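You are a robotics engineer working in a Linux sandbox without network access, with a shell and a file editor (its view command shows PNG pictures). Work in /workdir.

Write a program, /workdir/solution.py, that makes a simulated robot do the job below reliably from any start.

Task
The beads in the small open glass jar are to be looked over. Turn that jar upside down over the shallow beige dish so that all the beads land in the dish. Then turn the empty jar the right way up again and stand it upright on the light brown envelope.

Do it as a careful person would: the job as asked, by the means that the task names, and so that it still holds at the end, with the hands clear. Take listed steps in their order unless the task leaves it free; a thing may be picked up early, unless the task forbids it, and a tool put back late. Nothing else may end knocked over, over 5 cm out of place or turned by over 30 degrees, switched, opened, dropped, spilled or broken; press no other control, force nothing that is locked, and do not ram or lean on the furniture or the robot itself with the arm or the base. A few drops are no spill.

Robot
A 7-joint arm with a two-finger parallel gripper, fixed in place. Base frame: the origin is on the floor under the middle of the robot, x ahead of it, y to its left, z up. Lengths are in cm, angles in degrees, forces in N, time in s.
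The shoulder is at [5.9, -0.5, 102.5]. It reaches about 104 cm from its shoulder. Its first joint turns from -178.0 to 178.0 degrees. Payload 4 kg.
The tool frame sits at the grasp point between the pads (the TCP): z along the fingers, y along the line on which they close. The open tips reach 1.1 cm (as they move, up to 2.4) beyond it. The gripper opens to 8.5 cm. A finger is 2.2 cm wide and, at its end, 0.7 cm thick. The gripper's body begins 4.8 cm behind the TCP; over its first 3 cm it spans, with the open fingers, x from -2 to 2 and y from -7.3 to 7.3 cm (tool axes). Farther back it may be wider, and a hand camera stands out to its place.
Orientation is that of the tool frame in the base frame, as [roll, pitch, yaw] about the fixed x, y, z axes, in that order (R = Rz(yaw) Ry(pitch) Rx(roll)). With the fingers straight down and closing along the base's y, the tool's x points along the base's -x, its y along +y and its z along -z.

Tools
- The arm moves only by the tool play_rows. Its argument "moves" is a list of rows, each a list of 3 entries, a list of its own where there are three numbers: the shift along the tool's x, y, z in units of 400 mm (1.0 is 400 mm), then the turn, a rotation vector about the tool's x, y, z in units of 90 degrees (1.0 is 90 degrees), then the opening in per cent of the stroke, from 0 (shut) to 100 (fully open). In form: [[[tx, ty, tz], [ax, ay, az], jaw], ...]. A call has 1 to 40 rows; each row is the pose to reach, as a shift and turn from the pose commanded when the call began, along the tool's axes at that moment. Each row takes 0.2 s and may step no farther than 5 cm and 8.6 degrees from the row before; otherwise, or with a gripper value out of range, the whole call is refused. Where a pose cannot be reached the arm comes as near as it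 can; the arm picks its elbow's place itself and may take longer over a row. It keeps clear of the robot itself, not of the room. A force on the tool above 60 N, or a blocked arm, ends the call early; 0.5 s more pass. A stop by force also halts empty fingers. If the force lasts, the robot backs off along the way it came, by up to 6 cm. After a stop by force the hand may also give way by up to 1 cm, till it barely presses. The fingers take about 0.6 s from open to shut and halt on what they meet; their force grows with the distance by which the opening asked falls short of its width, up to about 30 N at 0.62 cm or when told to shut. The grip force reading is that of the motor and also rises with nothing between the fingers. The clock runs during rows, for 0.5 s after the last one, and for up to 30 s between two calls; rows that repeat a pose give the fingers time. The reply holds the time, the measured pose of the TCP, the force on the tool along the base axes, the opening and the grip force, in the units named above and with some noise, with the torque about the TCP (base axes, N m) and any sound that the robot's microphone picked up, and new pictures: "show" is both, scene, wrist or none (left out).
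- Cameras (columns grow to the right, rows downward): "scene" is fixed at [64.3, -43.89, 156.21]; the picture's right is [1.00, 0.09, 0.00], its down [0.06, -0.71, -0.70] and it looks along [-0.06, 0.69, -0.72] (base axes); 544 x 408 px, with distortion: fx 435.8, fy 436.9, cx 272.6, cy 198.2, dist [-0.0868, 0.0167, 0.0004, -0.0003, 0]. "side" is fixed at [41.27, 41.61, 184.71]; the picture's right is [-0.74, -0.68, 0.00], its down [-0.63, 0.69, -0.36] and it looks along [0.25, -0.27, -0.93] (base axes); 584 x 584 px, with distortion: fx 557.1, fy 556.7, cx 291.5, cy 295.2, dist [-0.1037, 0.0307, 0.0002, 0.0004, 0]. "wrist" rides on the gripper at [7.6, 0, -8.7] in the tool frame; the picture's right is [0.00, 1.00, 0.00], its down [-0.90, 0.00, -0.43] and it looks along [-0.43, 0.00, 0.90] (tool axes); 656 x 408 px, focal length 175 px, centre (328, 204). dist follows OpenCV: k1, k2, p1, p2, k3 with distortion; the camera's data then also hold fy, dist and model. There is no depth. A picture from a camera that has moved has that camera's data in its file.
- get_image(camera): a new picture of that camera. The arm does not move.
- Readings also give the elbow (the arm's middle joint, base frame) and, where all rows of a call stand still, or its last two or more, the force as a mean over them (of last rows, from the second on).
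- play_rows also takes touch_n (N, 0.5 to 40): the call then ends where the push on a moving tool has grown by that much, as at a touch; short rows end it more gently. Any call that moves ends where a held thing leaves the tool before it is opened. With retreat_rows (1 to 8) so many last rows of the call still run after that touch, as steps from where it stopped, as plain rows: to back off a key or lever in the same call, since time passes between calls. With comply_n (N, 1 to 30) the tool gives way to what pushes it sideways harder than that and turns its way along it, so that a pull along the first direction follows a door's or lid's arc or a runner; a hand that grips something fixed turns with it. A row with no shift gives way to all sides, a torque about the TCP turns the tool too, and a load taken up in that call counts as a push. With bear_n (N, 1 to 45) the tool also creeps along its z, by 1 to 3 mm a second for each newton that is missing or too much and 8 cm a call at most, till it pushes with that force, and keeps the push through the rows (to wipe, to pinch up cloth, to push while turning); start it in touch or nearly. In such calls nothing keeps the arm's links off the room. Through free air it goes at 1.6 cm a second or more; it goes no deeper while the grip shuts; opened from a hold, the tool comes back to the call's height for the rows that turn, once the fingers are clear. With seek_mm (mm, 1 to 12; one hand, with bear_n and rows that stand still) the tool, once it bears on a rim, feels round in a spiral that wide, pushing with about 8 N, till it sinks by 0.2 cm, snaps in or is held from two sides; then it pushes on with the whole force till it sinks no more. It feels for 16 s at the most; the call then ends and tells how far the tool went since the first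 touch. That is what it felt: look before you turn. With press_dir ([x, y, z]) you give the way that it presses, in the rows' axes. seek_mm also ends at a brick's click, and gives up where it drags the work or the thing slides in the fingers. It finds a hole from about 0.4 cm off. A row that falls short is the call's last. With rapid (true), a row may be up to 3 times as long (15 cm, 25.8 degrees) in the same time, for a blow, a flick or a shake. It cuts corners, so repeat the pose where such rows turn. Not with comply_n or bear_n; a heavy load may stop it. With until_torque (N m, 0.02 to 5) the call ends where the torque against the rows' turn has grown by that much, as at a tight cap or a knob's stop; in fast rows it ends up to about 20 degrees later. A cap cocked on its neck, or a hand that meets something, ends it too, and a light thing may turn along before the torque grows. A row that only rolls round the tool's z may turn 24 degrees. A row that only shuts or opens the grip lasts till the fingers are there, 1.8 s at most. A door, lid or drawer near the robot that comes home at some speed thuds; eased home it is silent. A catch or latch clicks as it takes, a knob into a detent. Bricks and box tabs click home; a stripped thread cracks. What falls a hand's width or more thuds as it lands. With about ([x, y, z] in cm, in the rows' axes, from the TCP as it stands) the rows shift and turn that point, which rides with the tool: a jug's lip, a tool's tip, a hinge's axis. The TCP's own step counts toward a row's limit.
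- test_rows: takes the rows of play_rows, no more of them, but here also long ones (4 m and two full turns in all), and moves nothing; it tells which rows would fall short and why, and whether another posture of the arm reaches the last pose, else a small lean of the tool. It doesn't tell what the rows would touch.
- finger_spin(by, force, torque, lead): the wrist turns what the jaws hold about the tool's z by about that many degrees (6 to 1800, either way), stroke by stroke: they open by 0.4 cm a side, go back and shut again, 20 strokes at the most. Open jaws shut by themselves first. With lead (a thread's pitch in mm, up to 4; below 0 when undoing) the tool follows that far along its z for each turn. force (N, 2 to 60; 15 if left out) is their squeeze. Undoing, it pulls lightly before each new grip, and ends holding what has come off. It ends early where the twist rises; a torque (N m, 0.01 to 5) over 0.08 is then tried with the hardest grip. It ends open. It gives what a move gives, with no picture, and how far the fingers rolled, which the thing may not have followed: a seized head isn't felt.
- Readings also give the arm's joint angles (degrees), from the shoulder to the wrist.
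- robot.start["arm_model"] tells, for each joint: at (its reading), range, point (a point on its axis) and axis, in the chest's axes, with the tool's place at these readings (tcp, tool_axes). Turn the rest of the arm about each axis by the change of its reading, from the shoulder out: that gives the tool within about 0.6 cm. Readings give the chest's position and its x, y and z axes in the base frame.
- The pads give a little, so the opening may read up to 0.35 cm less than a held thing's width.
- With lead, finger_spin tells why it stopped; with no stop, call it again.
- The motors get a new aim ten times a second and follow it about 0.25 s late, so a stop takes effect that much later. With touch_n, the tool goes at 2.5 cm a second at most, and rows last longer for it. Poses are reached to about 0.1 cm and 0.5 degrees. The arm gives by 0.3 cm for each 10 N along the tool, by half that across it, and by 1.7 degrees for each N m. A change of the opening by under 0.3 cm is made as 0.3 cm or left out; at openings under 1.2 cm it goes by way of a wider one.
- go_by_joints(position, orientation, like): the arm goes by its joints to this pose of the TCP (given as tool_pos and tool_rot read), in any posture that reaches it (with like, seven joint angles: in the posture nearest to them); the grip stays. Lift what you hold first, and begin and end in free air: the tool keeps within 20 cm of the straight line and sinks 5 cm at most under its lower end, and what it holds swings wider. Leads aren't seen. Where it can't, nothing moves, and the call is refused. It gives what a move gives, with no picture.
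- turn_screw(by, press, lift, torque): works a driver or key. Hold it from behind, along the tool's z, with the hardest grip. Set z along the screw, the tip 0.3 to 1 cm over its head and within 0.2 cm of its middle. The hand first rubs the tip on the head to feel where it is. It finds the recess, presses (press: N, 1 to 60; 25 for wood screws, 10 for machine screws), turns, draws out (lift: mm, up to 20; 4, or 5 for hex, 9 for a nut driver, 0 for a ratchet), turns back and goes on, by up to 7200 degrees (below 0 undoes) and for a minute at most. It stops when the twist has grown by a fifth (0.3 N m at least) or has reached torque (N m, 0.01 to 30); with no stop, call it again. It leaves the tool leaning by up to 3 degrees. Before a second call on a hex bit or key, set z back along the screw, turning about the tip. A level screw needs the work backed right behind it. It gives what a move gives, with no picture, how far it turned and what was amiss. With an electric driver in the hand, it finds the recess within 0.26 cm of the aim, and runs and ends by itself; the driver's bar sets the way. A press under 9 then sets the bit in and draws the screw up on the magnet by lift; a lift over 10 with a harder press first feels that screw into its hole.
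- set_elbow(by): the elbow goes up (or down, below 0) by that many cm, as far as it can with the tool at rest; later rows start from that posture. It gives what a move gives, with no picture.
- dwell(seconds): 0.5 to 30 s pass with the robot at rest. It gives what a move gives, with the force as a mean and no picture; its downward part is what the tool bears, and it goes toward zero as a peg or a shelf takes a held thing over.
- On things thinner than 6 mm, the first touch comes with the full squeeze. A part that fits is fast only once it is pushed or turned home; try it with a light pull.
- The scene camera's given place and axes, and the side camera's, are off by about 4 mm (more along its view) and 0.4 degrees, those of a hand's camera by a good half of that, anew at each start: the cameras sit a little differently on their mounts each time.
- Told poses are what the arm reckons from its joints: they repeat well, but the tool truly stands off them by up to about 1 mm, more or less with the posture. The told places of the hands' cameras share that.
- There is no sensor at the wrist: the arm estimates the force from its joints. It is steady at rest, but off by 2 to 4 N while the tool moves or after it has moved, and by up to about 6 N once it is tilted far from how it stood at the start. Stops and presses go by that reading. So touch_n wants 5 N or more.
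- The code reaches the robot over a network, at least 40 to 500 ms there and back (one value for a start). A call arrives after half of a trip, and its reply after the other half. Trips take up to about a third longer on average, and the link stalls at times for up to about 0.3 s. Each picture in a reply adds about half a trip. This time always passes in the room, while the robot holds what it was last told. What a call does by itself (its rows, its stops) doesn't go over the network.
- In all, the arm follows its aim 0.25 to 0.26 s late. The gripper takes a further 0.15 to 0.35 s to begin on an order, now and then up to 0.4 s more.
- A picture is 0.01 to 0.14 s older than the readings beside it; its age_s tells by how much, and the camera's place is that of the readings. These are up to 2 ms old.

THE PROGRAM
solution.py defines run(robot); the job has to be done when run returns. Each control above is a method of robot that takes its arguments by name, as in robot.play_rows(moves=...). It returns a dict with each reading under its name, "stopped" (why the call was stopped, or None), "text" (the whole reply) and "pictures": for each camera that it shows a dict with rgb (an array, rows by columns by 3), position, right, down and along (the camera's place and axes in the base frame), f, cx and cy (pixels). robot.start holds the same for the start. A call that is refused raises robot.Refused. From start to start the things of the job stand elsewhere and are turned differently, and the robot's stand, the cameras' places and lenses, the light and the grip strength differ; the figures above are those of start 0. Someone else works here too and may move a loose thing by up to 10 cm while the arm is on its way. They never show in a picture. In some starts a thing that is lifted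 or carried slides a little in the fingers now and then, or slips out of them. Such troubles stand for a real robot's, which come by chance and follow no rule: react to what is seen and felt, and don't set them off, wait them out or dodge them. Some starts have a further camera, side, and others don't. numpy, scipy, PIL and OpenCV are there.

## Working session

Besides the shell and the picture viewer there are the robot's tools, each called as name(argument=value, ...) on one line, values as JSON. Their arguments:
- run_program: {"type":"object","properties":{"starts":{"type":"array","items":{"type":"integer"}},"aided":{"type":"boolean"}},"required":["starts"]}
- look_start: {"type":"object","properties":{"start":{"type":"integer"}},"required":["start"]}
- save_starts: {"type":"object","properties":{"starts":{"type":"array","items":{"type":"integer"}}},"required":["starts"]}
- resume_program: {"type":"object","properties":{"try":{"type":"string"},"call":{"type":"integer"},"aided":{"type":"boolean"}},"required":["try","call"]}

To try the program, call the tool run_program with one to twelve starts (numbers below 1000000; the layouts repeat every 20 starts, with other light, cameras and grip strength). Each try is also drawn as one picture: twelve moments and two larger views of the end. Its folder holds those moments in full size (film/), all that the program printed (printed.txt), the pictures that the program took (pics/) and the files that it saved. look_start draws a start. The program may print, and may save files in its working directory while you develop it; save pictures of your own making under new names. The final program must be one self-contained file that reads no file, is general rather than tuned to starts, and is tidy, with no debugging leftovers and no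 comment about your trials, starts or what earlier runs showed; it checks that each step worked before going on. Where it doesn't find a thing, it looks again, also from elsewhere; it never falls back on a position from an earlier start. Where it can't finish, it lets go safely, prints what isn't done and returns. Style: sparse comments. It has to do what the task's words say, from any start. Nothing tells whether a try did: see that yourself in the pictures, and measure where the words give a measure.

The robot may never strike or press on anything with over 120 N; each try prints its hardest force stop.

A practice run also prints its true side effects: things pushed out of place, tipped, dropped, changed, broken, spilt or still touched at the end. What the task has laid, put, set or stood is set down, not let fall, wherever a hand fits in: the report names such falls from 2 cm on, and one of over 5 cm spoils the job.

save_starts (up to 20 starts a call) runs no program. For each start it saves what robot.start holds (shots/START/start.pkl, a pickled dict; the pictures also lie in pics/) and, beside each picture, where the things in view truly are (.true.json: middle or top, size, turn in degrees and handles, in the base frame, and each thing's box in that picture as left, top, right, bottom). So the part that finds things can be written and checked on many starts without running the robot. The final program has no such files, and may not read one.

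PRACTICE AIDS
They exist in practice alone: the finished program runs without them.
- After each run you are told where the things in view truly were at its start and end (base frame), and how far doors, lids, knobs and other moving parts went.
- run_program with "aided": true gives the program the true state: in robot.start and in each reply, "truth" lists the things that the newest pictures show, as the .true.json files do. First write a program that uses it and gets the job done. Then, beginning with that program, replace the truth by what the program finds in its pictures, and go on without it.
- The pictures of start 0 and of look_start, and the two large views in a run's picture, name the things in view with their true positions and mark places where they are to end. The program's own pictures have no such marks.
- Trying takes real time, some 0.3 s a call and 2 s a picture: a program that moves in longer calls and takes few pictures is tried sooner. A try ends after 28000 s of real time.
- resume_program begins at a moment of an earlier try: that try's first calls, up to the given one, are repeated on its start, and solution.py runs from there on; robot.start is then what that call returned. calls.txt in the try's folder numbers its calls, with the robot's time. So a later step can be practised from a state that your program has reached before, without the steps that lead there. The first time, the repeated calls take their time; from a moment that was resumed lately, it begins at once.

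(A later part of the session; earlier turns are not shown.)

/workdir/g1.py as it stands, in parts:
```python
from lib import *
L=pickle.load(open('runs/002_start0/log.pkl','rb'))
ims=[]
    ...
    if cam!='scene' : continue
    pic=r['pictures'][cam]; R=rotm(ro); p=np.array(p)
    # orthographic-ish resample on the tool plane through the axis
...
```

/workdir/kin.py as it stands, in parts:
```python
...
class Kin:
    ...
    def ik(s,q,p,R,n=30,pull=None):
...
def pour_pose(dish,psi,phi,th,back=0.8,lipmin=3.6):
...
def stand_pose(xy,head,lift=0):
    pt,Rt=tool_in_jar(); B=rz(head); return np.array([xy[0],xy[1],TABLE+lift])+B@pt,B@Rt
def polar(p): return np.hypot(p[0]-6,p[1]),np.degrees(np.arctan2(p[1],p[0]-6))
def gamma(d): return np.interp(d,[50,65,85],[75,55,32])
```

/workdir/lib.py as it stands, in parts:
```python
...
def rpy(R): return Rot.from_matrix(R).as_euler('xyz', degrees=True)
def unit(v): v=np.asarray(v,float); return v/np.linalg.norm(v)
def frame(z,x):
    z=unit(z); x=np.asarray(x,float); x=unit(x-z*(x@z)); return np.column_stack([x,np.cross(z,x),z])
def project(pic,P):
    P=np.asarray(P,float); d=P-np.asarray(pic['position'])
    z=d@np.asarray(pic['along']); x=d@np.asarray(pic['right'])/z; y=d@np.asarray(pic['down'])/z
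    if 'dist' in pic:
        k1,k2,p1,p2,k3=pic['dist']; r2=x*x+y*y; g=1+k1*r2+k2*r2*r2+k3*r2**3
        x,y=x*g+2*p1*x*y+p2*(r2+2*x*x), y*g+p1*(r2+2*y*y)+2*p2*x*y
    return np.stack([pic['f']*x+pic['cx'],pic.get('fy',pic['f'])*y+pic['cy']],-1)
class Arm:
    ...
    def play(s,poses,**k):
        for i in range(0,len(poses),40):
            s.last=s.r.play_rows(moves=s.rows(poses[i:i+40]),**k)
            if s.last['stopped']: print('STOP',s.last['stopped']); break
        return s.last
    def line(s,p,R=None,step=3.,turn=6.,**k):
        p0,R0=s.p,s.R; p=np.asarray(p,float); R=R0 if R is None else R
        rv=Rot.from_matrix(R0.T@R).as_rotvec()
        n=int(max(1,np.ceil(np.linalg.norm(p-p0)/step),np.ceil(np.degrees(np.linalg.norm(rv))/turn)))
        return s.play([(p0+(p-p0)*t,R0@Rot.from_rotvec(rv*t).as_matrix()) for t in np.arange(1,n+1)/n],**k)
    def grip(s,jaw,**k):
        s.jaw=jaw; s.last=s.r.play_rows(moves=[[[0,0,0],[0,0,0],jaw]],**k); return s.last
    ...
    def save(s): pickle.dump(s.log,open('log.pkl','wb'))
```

run_program(starts=[0,12], aided=true)

```text
start 0: the program ran to its end; ended at 69 s after 32 calls; force stops 0; side effects: none; picture: runs/003_start0/film.png
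truly, at the start (base frame, cm): bead jar middle [61.7, 20.8, 83.1], turned 85.0 degrees; scrap dish middle [75.9, -2.0, 81.5], turned 65.0 degrees; kraft envelope middle [69.0, 48.7, 80.0], turned -67.0 degrees
truly, at the end (base frame, cm): bead jar middle [69.0, 48.7, 83.2], turned 128.0 degrees; scrap dish middle [75.9, -2.0, 81.5], turned 65.0 degrees; kraft envelope middle [69.0, 48.7, 80.0], turned -67.0 degrees; rust card base middle [91.5, 62.5, 80.0], turned -93.0 degrees; big acorn mask middle [87.2, 22.5, 80.2], turned -80.0 degrees; round magnet middle [96.0, 35.4, 81.0], turned 90.0 degrees; clear press lid middle [99.5, 41.4, 81.4], turned to -0.0 degrees (shut 0.0, open 180.0); stamp press middle [99.5, 40.7, 80.9], turned -86.0 degrees; bone folder middle [92.6, 71.2, 80.3], turned -2.0 degrees; round magnet middle [103.1, 45.5, 81.0], turned -90.0 degrees
truly, parts that move: tweezers leg turns from 0 (shut) to 4 (open) degrees: -0 at the start, -0 to -0 on the way, -0 at the end; clear press lid turns from 0 (shut) to 180 (open) degrees: -0 at the start, -0 to -0 on the way, -0 at the end
, 87.26] [-11.1, 49.4, -25.6, 73.0, 30.4, 39.8, -105.1] F [-2.3, -1.4, -1.6] w 5.12 29.5 [] [([76.1, 2.4, 86.9], 70), ([75.9, -2.0, 81.5], 0)]
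th85 z5.4 32.9 [75.82, 2.12, 87.45] [-24.8, 53.6, -39.3, 73.3, 23.0, 37.8, -96.3] F [-2.7, -1.9, -3.1] w 5.12 29.2 [] [([76.0, 2.1, 87.1], 85), ([75.9, -2.0, 81.5], 0)]
th95 z4.9 34.7 [75.95, 1.65, 87.53] [-32.8, 58.7, -47.7, 72.3, 17.5, 37.9, -89.0] F [-1.5, -2.4, -2.2] w 5.12 29.8 [] [([76.1, 1.7, 87.2], 95), ([75.9, -2.0, 81.5], 0)]
th105 z4.3 36.5 [75.8, 1.25, 87.39] [-39.1, 64.8, -54.8, 71.5, 13.1, 38.7, -82.7] F [-2.7, -1.8, -1.7] w 5.12 29.1 [] [([76.0, 1.4, 87.1], 105), ([75.9, -2.0, 81.5], 0)]
th115 z3.8 38.3 [75.84, 0.48, 87.29] [-43.7, 71.8, -60.7, 68.6, 8.9, 42.0, -77.1] F [-2.9, -2.4, -1.3] w 5.12 28.8 [] [([76.0, 0.7, 87.0], 115), ([75.9, -2.0, 81.5], 0)]
th125 z3.6 40.1 [75.89, 0.11, 87.26] [-46.9, 79.5, -67.0, 65.4, 7.0, 45.9, -74.0] F [-3.0, -1.6, -2.1] w 5.12 28.7 [] [([76.1, 0.4, 87.0], 125), ([75.9, -2.0, 81.5], 0)]
th135 z3.6 41.9 [75.8, -0.5, 87.45] [-49.0, 86.1, -71.3, 62.3, 3.2, 49.8, -69.8] F [-3.3, -0.4, -3.5] w 5.12 28.9 [] [([76.0, -0.2, 87.2], 135), ([75.9, -2.0, 81.5], 0)]
th145 z4.6 43.7 [75.75, -0.96, 88.59] [-49.9, 91.7, -75.1, 59.0, -1.0, 54.3, -67.3] F [-2.3, -1.5, -3.1] w 5.12 29.5 [] [([75.9, -0.6, 88.4], 145), ([75.9, -2.0, 81.5], 0)]
th155 z6.6 45.5 [75.85, -1.55, 90.28] [-49.9, 96.6, -78.7, 55.2, -5.5, 59.4, -66.0] F [-2.3, -0.8, -3.0] w 5.12 28.8 [] [([76.0, -1.2, 90.1], 155), ([75.9, -2.0, 81.5], 0)]
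th165 z8.4 47.3 [75.78, -2.01, 91.98] [-49.6, 101.5, -83.3, 52.8, -8.2, 62.9, -66.7] F [-3.3, -2.5, -2.0] w 5.12 28.9 [] [([75.9, -1.6, 91.9], 165), ([75.9, -2.0, 81.5], 0)]
th180 z14.3 49.5 [75.7, -2.69, 97.29] [-48.8, 105.7, -88.6, 52.8, -16.5, 65.1, -67.4] F [-3.8, -1.4, -5.3] w 5.12 29.0 [] [([75.9, -2.3, 97.3], 180), ([75.9, -2.0, 81.5], 0)]
back 56.8 [75.88, 2.05, 87.41] [22.9, 60.2, 2.0, 62.9, 58.2, 65.3, -124.3] F [-4.5, 0.6, -3.4] w 5.12 28.6 [] [([76.0, 1.8, 87.3], 19), ([75.9, -2.0, 81.5], 0)]
env 61.6 [68.95, 48.69, 87.42] [57.8, 64.0, 5.2, 72.3, 97.5, 48.9, -134.8] F [-4.9, 0.0, -1.0] w 5.12 29.0 [] [([69.3, 48.7, 87.4], 1), ([75.9, -2.0, 81.5], 0)]
down 64.1 [68.69, 48.72, 83.5] [58.4, 68.1, 5.9, 71.7, 99.5, 49.2, -138.5] F [-3.0, -1.9, -1.8] w 5.12 28.7 [] [([69.0, 48.8, 83.5], 0), ([75.9, -2.0, 81.5], 0)]
end 68.5 [61.1, 48.79, 95.96] [63.6, 51.6, 3.0, 82.8, 92.6, 54.7, -131.1] F [-3.5, -1.3, -1.7] w 8.51 0.1 [] [([69.0, 48.7, 83.2], 0), ([75.9, -2.0, 81.5], 0)]

start 12: the program ran to its end; ended at 66 s after 32 calls; force stops 0; side effects: none; picture: runs/003_start12/film.png
truly, at the start (base frame, cm): bead jar middle [48.2, 23.1, 83.1], turned 76.0 degrees; scrap dish middle [49.5, 8.1, 81.5], turned -66.0 degrees; kraft envelope middle [58.0, 48.2, 80.0], turned 65.0 degrees
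truly, at the end (base frame, cm): bead jar middle [58.1, 48.1, 83.2], turned 116.0 degrees; scrap dish middle [49.5, 8.1, 81.5], turned -66.0 degrees; kraft envelope middle [58.0, 48.2, 80.0], turned 65.0 degrees; big acorn mask middle [77.2, 27.5, 80.2], turned -80.0 degrees; round magnet middle [86.0, 40.4, 81.0], turned 90.0 degrees; rust card base middle [81.5, 67.5, 80.0], turned -93.0 degrees; round acorn mask middle [80.9, 25.1, 80.2], turned -80.0 degrees; clear press lid middle [89.5, 46.4, 81.4], turned to -0.0 degrees (shut 0.0, open 180.0); stamp press middle [89.5, 45.7, 80.9], turned -86.0 degrees; leaf card middle [83.0, 26.1, 80.2], turned -80.0 degrees; birch leaf mask middle [84.0, 27.2, 80.2], turned -80.0 degrees; beech leaf mask middle [83.4, 23.2, 80.2], turned -80.0 degrees
truly, parts that move: tweezers leg turns from 0 (shut) to 4 (open) degrees: -0 at the start, -0 to -0 on the way, -0 at the end; clear press lid turns from 0 (shut) to 180 (open) degrees: -0 at the start, -0 to -0 on the way, -0 at the end
 30.2 [48.71, 12.56, 86.95] [2.3, 27.0, -19.5, 111.3, 17.2, 34.7, -108.4] F [0.1, 1.8, -2.3] w 5.16 28.8 [] [([48.7, 12.5, 86.7], 70), ([49.5, 8.1, 81.5], 0)]
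th85 z4.5 32.4 [48.66, 12.12, 86.59] [-19.4, 31.5, -33.8, 111.8, 3.2, 32.1, -88.8] F [-0.5, 0.5, -2.8] w 5.16 28.4 [] [([48.6, 12.2, 86.3], 85), ([49.5, 8.1, 81.5], 0)]
th95 z4.1 34.1 [48.78, 11.71, 86.8] [-32.3, 37.3, -42.8, 111.1, -3.3, 33.0, -78.2] F [-0.3, 1.8, -3.4] w 5.16 28.8 [] [([48.8, 11.8, 86.6], 95), ([49.5, 8.1, 81.5], 0)]
th105 z3.6 35.9 [48.83, 11.15, 86.67] [-42.4, 45.9, -50.2, 109.5, -5.2, 35.4, -71.4] F [-0.2, 1.8, -1.8] w 5.16 28.9 [] [([48.8, 11.3, 86.4], 105), ([49.5, 8.1, 81.5], 0)]
th115 z3.6 37.7 [48.97, 10.62, 87.08] [-48.9, 53.8, -54.0, 106.9, -8.1, 39.7, -65.8] F [-1.0, 3.4, -2.9] w 5.16 28.4 [] [([48.9, 10.8, 86.9], 115), ([49.5, 8.1, 81.5], 0)]
th125 z3.6 39.4 [49.13, 10.1, 87.34] [-52.8, 61.7, -56.0, 103.4, -10.2, 45.2, -61.3] F [-1.2, 2.7, -2.8] w 5.16 28.6 [] [([49.1, 10.3, 87.2], 125), ([49.5, 8.1, 81.5], 0)]
th135 z3.6 41.2 [49.17, 9.59, 87.49] [-56.4, 70.1, -57.5, 100.8, -12.3, 49.6, -56.9] F [-1.2, 3.0, -2.5] w 5.16 29.1 [] [([49.1, 9.9, 87.4], 135), ([49.5, 8.1, 81.5], 0)]
th145 z4.1 43.0 [49.22, 9.11, 88.01] [-58.2, 78.1, -59.0, 96.5, -13.2, 56.2, -55.6] F [-0.4, 2.3, -3.7] w 5.16 28.3 [] [([49.2, 9.4, 88.0], 145), ([49.5, 8.1, 81.5], 0)]
th155 z6.2 44.9 [49.39, 8.49, 90.02] [-59.9, 83.8, -60.3, 93.8, -16.7, 61.8, -54.5] F [0.5, 3.1, -3.1] w 5.16 28.0 [] [([49.3, 8.8, 90.0], 155), ([49.5, 8.1, 81.5], 0)]
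th165 z8.1 46.6 [49.41, 8.03, 91.68] [-60.4, 89.6, -61.4, 91.1, -19.7, 67.3, -53.4] F [0.1, 4.1, -4.0] w 5.16 27.9 [] [([49.4, 8.3, 91.7], 165), ([49.5, 8.1, 81.5], 0)]
th180 z14.3 48.8 [49.61, 7.42, 97.45] [-61.1, 95.4, -65.5, 91.1, -26.6, 71.8, -54.5] F [1.3, 2.9, -2.1] w 5.16 28.5 [] [([49.6, 7.7, 97.6], 180), ([49.5, 8.1, 81.5], 0)]
back 56.0 [48.77, 12.15, 87.29] [46.0, 44.5, 1.2, 99.5, 48.5, 69.5, -148.7] F [2.6, 0.2, -2.3] w 5.16 28.4 [] [([48.8, 11.9, 87.1], 20), ([49.5, 8.1, 81.5], 0)]
env 59.6 [57.56, 48.21, 87.19] [68.2, 61.0, 3.9, 81.9, 89.7, 60.5, -140.0] F [-0.4, 0.5, -2.2] w 5.16 28.6 [] [([57.9, 48.1, 87.1], 0), ([49.5, 8.1, 81.5], 0)]
down 61.1 [57.76, 48.22, 83.32] [68.3, 65.3, 4.6, 81.0, 91.4, 59.8, -144.0] F [0.2, 0.3, -1.4] w 5.16 28.1 [] [([58.1, 48.1, 83.2], 0), ([49.5, 8.1, 81.5], 0)]
end 65.6 [50.17, 48.9, 96.02] [74.2, 50.0, 1.2, 86.6, 83.0, 67.3, -133.2] F [0.3, 0.8, -1.9] w 8.52 0.1 [] [([58.1, 48.1, 83.2], 0), ([49.5, 8.1, 81.5], 0)]
```

```bash
cd /workdir; cat runs/003_start12/printed.txt | cut -c1-220 | head -9; cat > g2.py <<'E'
from lib import *
import sys
L=pickle.load(open(sys.argv[1]+'/log.pkl','rb'))
w=[];s=[]
for tag,cam,r,p,ro in L:
    if 'wrist' in r['pictures']:
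        im=r['pictures']['wrist']['rgb'][40:340,178:478,::-1].copy(); cv2.putText(im,tag,(3,15),0,0.5,(0,0,255)); w.append(im)
    if 'scene' in r['pictures']:
        pic=r['pictures']['scene']; c=project(pic,np.array(p)-[0,1,2]).astype(int)
        im=cv2.getRectSubPix(pic['rgb'][:,:,::-1].copy(),(100,100),(float(c[0]),float(c[1]))); im=cv2.resize(im,(300,300),interpolation=cv2.INTER_CUBIC); cv2.putText(im,tag,(3,15),0,0.5,(0,0,255)); s.append(im)
g=w+s
while len(g)%6: g.append(g[0]*0)
cv2.imwrite('v/w.jpg',np.vstack([np.hstack(g[j:j+6]) for j in range(0,len(g),6)]),[1,88])
E
python3 g2.py runs/003_start12
```

```text
[ 7.13384967e+01  4.89826657e+01  3.59586441e-15  8.95796548e+01
  5.63997963e+01  9.18438349e+01 -1.44086625e+02] 2.0567027940830245e-15
pre 15.3 [42.83, 28.72, 95.91] [72.4, 48.8, 1.8, 89.9, 55.7, 90.7, -143.3] F [1.4, 0.5, -2.5] w 8.52 0.1 [] [([48.2, 23.1, 83.1], 0), ([49.5, 8.1, 81.5], 0)]
pre1 16.9 [43.46, 28.14, 85.57] [71.7, 60.4, 2.1, 89.7, 56.2, 84.3, -152.9] F [1.5, 0.0, -1.4] w 8.52 0.0 [] [([48.2, 23.1, 83.1], 0), ([49.5, 8.1, 81.5], 0)]
at 18.9 [48.01, 23.25, 83.21] [66.6, 61.2, 4.8, 95.4, 61.4, 75.9, -155.7] F [2.4, 1.0, -1.4] w 8.52 0.1 [] [([48.2, 23.1, 83.1], 0), ([49.5, 8.1, 81.5], 0)]
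grip 21.0 [47.97, 23.28, 83.24] [66.6, 61.1, 4.8, 95.5, 61.4, 75.9, -155.8] F [1.9, 0.7, -1.6] w 5.16 28.9 [] [([48.2, 23.0, 83.2], 0), ([49.5, 8.1, 81.5], 0)]
lift 23.0 [47.96, 23.38, 87.67] [66.2, 55.9, 4.1, 96.2, 61.1, 78.8, -152.3] F [2.3, -0.4, -2.8] w 5.16 28.8 [] [([48.1, 23.1, 87.6], 0), ([49.5, 8.1, 81.5], 0)]
over 26.4 [48.62, 12.61, 87.92] [35.5, 33.1, -2.3, 104.8, 40.1, 55.0, -138.4] F [1.8, 0.4, -2.0] w 5.16 28.9 [] [([48.7, 12.4, 87.7], 40), ([49.5, 8.1, 81.5], 0)]
th70 z5.7 30.2 [48.71, 12.56, 86.95] [2.3, 27.0, -19.5, 111.3, 17.2, 34.7, -108.4] F [0.1, 1.8, -2.3] w 5.16 28.8 [] [([48.7, 12.5, 86.7], 70), ([49.5, 8.1, 81.5], 0)]
```

View /workdir/v/w.jpg

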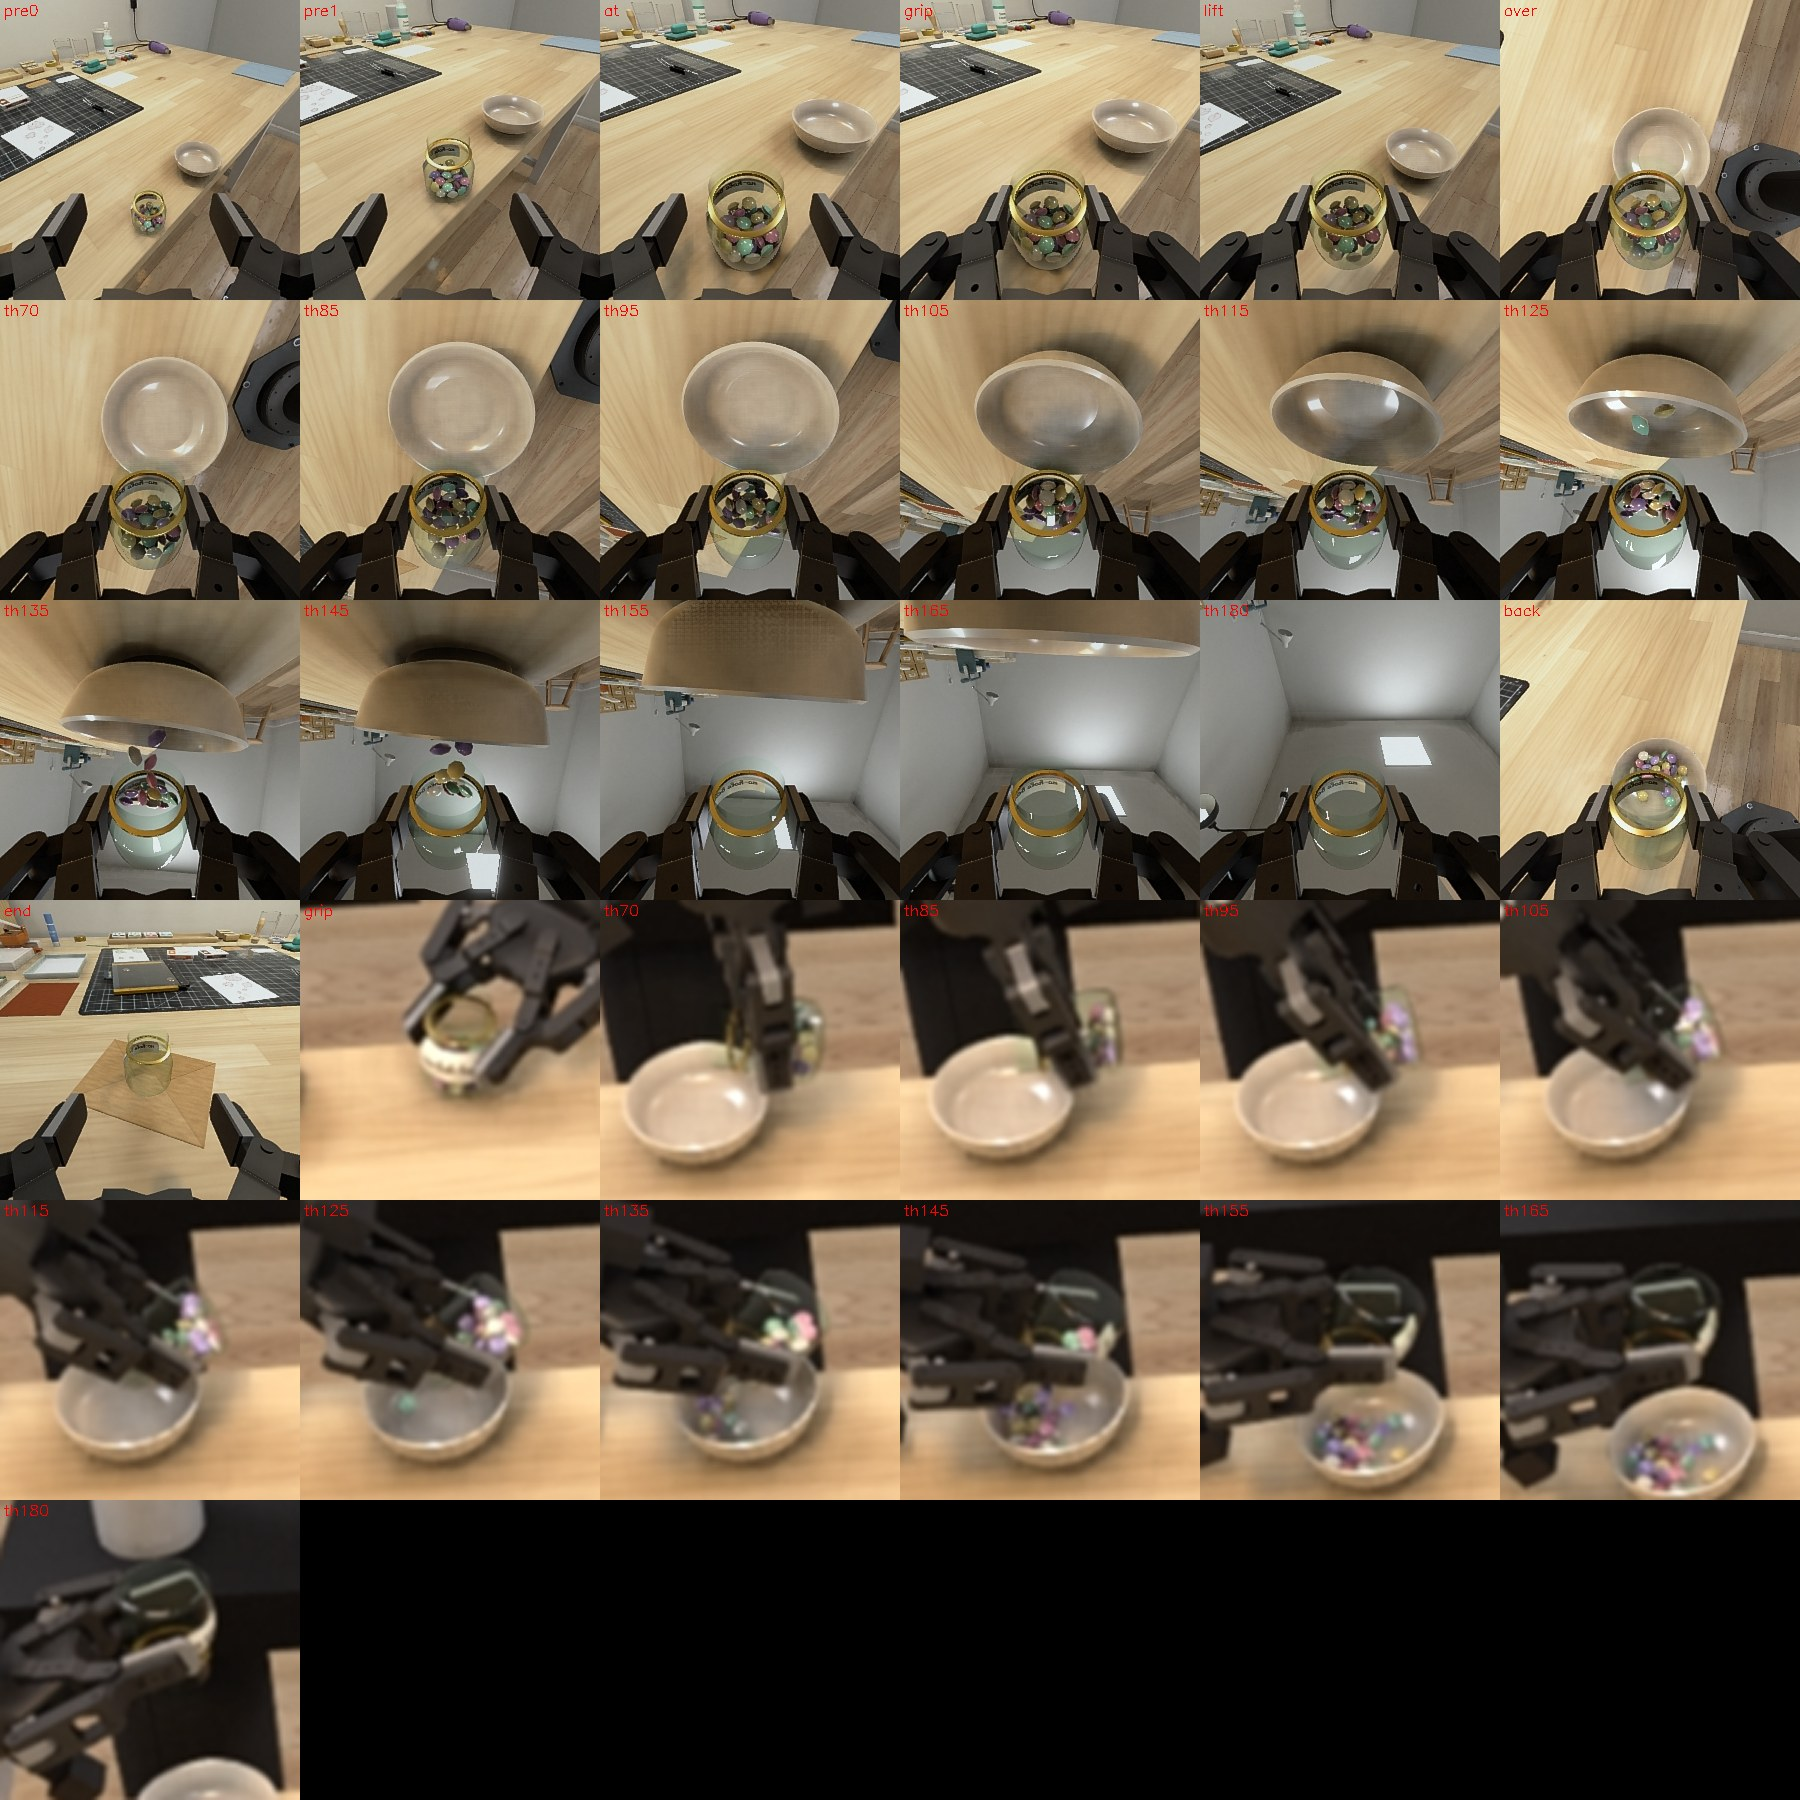

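```bash
cd /workdir; cat > g3.py <<'E'
from lib import *
import sys
out=[]
for run in ('runs/003_start0','runs/003_start12'):
  L=pickle.load(open(run+'/log.pkl','rb'))
  row=[]
  for tag,cam,r,p,ro in L:
    if cam=='wrist' and tag in('pre1','at','end'):
        pic=r['pictures']['wrist']; t=[t for t in r['truth'] if t['name']=='bead jar'][0]; c=np.array(t['centre']); c[2]=80
        # plane through the jar axis facing the camera
        v=c-pic['position']; v[2]=0; v=unit(v); side=np.cross(v,[0,0,1])
        s=55; X,Z=np.meshgrid(np.arange(-4.5,4.5,1/s),np.arange(10,-2,-1/s))
        uv=project(pic,c+X[...,None]*side+Z[...,None]*np.array([0,0,1.])).astype(np.float32)
        im=cv2.remap(pic['rgb'][:,:,::-1].copy(),uv[...,0],uv[...,1],cv2.INTER_CUBIC)
        for z in range(0,8):
            y=int((10-z)*s); cv2.line(im,(0,y),(90,y),(255,0,0)); cv2.line(im,(405,y),(495,y),(255,0,0)); cv2.putText(im,str(z),(2,y-2),0,0.4,(0,0,255))
        for x in (-2.6,-2,0,2,2.6):
            y=int((4.5+x)*s); cv2.line(im,(y,0),(y,170),(255,0,0)); cv2.line(im,(y,560),(y,660),(255,0,0))
        row.append(im)
  out.append(np.hstack(row))
cv2.imwrite('v/w.jpg',np.vstack(out),[1,90])
E
python3 g3.py
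```

```text
(no output)
```

View /workdir/v/w.jpg

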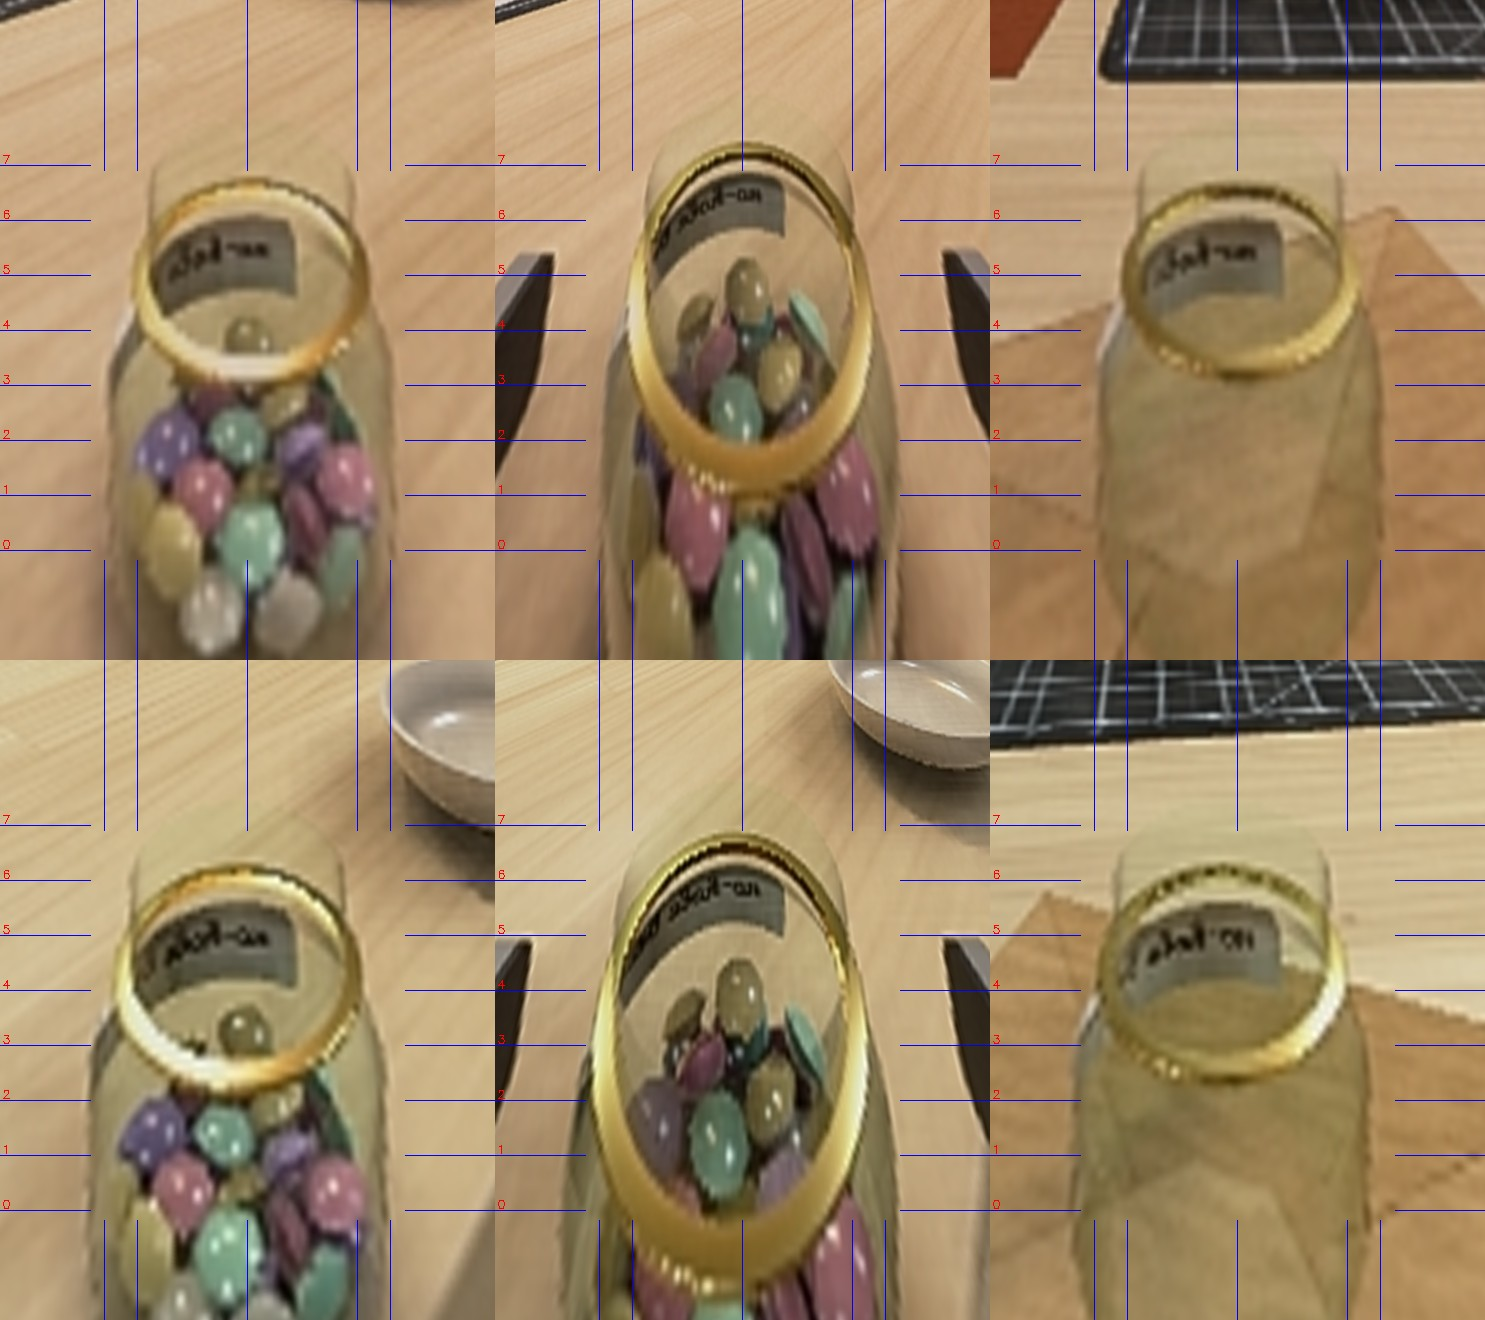

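```bash
cd /workdir; cat > e3.py <<'E'
def run(robot):
    a=Arm(robot); K=Kin(robot.start); out=open('notes.txt','w')
    T={}
    def st(tag):
        for t in a.last['truth']: T[t['name']]=t
        t=T['bead jar']; ih=a.R.T@(np.array(t['centre'])-a.p)
        extra=[l for l in a.last['text'].split('\n') if l.split(':')[0] not in ('clock','tool_pos','tool_rot','wrist_force','ft_torque','width','grip_force','joint angles','elbow','chest position','chest axes',"joints allow a turn about the tool's z of")]
        print(tag,a.last['clock'],a.last['tool_pos'],np.round(a.last['joint angles']).astype(int).tolist(),'ez',a.last['elbow'][2],'w',a.last['width'],a.last['grip_force'],'jar',t['centre'],t['tilt'],'ih',ih.round(1),'dish',T['scrap dish']['centre'],'env',T['kraft envelope']['centre'][:2],extra,a.last['stopped'],file=out,flush=True)
        a.log.append((tag,'both',a.last,a.last['tool_pos'],a.last['tool_rot']))
    def C(n): return np.array(T[n]['centre'])
    try:
        st('start')
        j=C('bead jar')
        R=frame([np.sin(np.radians(25.5)),0,-np.cos(np.radians(25.5))],[1,0,0]); p=np.array([44,17,107.])
        q,err=K.ik([20,10,0,90,0,60,0],p,R,n=60,pull=0)
        a.last=robot.go_by_joints(position=p.tolist(),orientation=rpy(R).tolist(),like=q.tolist()); a.grip(100,show='both'); st('survey')
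        for k in range(3):
            j=C('bead jar'); dj,aj=polar(j); head=aj-gamma(dj)
            p,R=stand_pose(j,head)
            a.line(p-7*R[:,2]+[0,0,8],R,step=4,turn=8,show='both'); st('pre0')
            if np.linalg.norm(C('bead jar')-j)>1: continue
            a.line(p-7*R[:,2],R,show='both'); st('pre1')
            if np.linalg.norm(C('bead jar')-j)>1: a.line(a.p+[0,0,8]); continue
            break
        a.line(p,R,step=1.5,show='wrist'); st('at')
        a.grip(0,show='wrist'); st('grip')
        a.line(p+[0,0,4.2],R,step=1.,show='both'); st('lift')
        if a.last['width']<4: return
        def plan():
            d=C('scrap dish'); dd,ad=polar(d); return d,ad-90,np.clip((dd-45)*1.0,10,45)
        d,psi,phi=plan()
        p,R,z=pour_pose(d,psi,phi,40,back=3)
        a.line(p,R,step=2,turn=4,show='both'); st('over')
        if a.last['width']<4: return
        th=40
        for t1 in (75,100,120,135,150,165,180):
            if th<101: d,psi,phi=plan()
            ths=np.linspace(th,t1,int((t1-th)/(1.5 if 110<t1<160 else 3))+1)[1:]; th=t1
            ps=[pour_pose(d,psi,phi,t,back=1.4) for t in ths]
            a.play([x[:2] for x in ps],show='both' if t1 in (75,150) else 'wrist'); st(f'th{th}')
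            if a.last['width']<4: return
            if t1==75: a.last=robot.set_elbow(by=20); st('elbow')
        a.play([pour_pose(d,psi,phi,t,lipmin=6)[:2] for t in np.arange(175,64,-5)],show='both'); st('back65')
        a.play([pour_pose(d,psi,phi,t,lipmin=6)[:2] for t in np.arange(60,19,-5)],show='wrist'); st('back20')
        if a.last['width']<4: return
        for k in range(3):
            e=C('kraft envelope'); de,ae=polar(e); p,R=stand_pose(e,ae-gamma(de),0.1)
            a.line(p+[0,0,5]-10*R[:,2]*[1,1,0],R,show='both'); st('env0')
            a.line(p+[0,0,3],R,show='both'); st('env')
            if np.linalg.norm(C('kraft envelope')-e)<1: break
        a.line(p-[0,0,.8],R,step=.4,touch_n=6,show='wrist'); st('down')
        a.grip(100); a.line(p-8*R[:,2],R,step=2,show='wrist'); st('away'); a.line(a.p+[0,0,10],R,show='both'); st('end')
    finally:
        for k in range(1):
            a.last=robot.play_rows(moves=[[[0,0,0],[0,0,0],a.jaw]]*5,show='both'); st('final')
        a.save()
E
cat lib.py kin.py e3.py > solution.py
```

```text
(no output)
```

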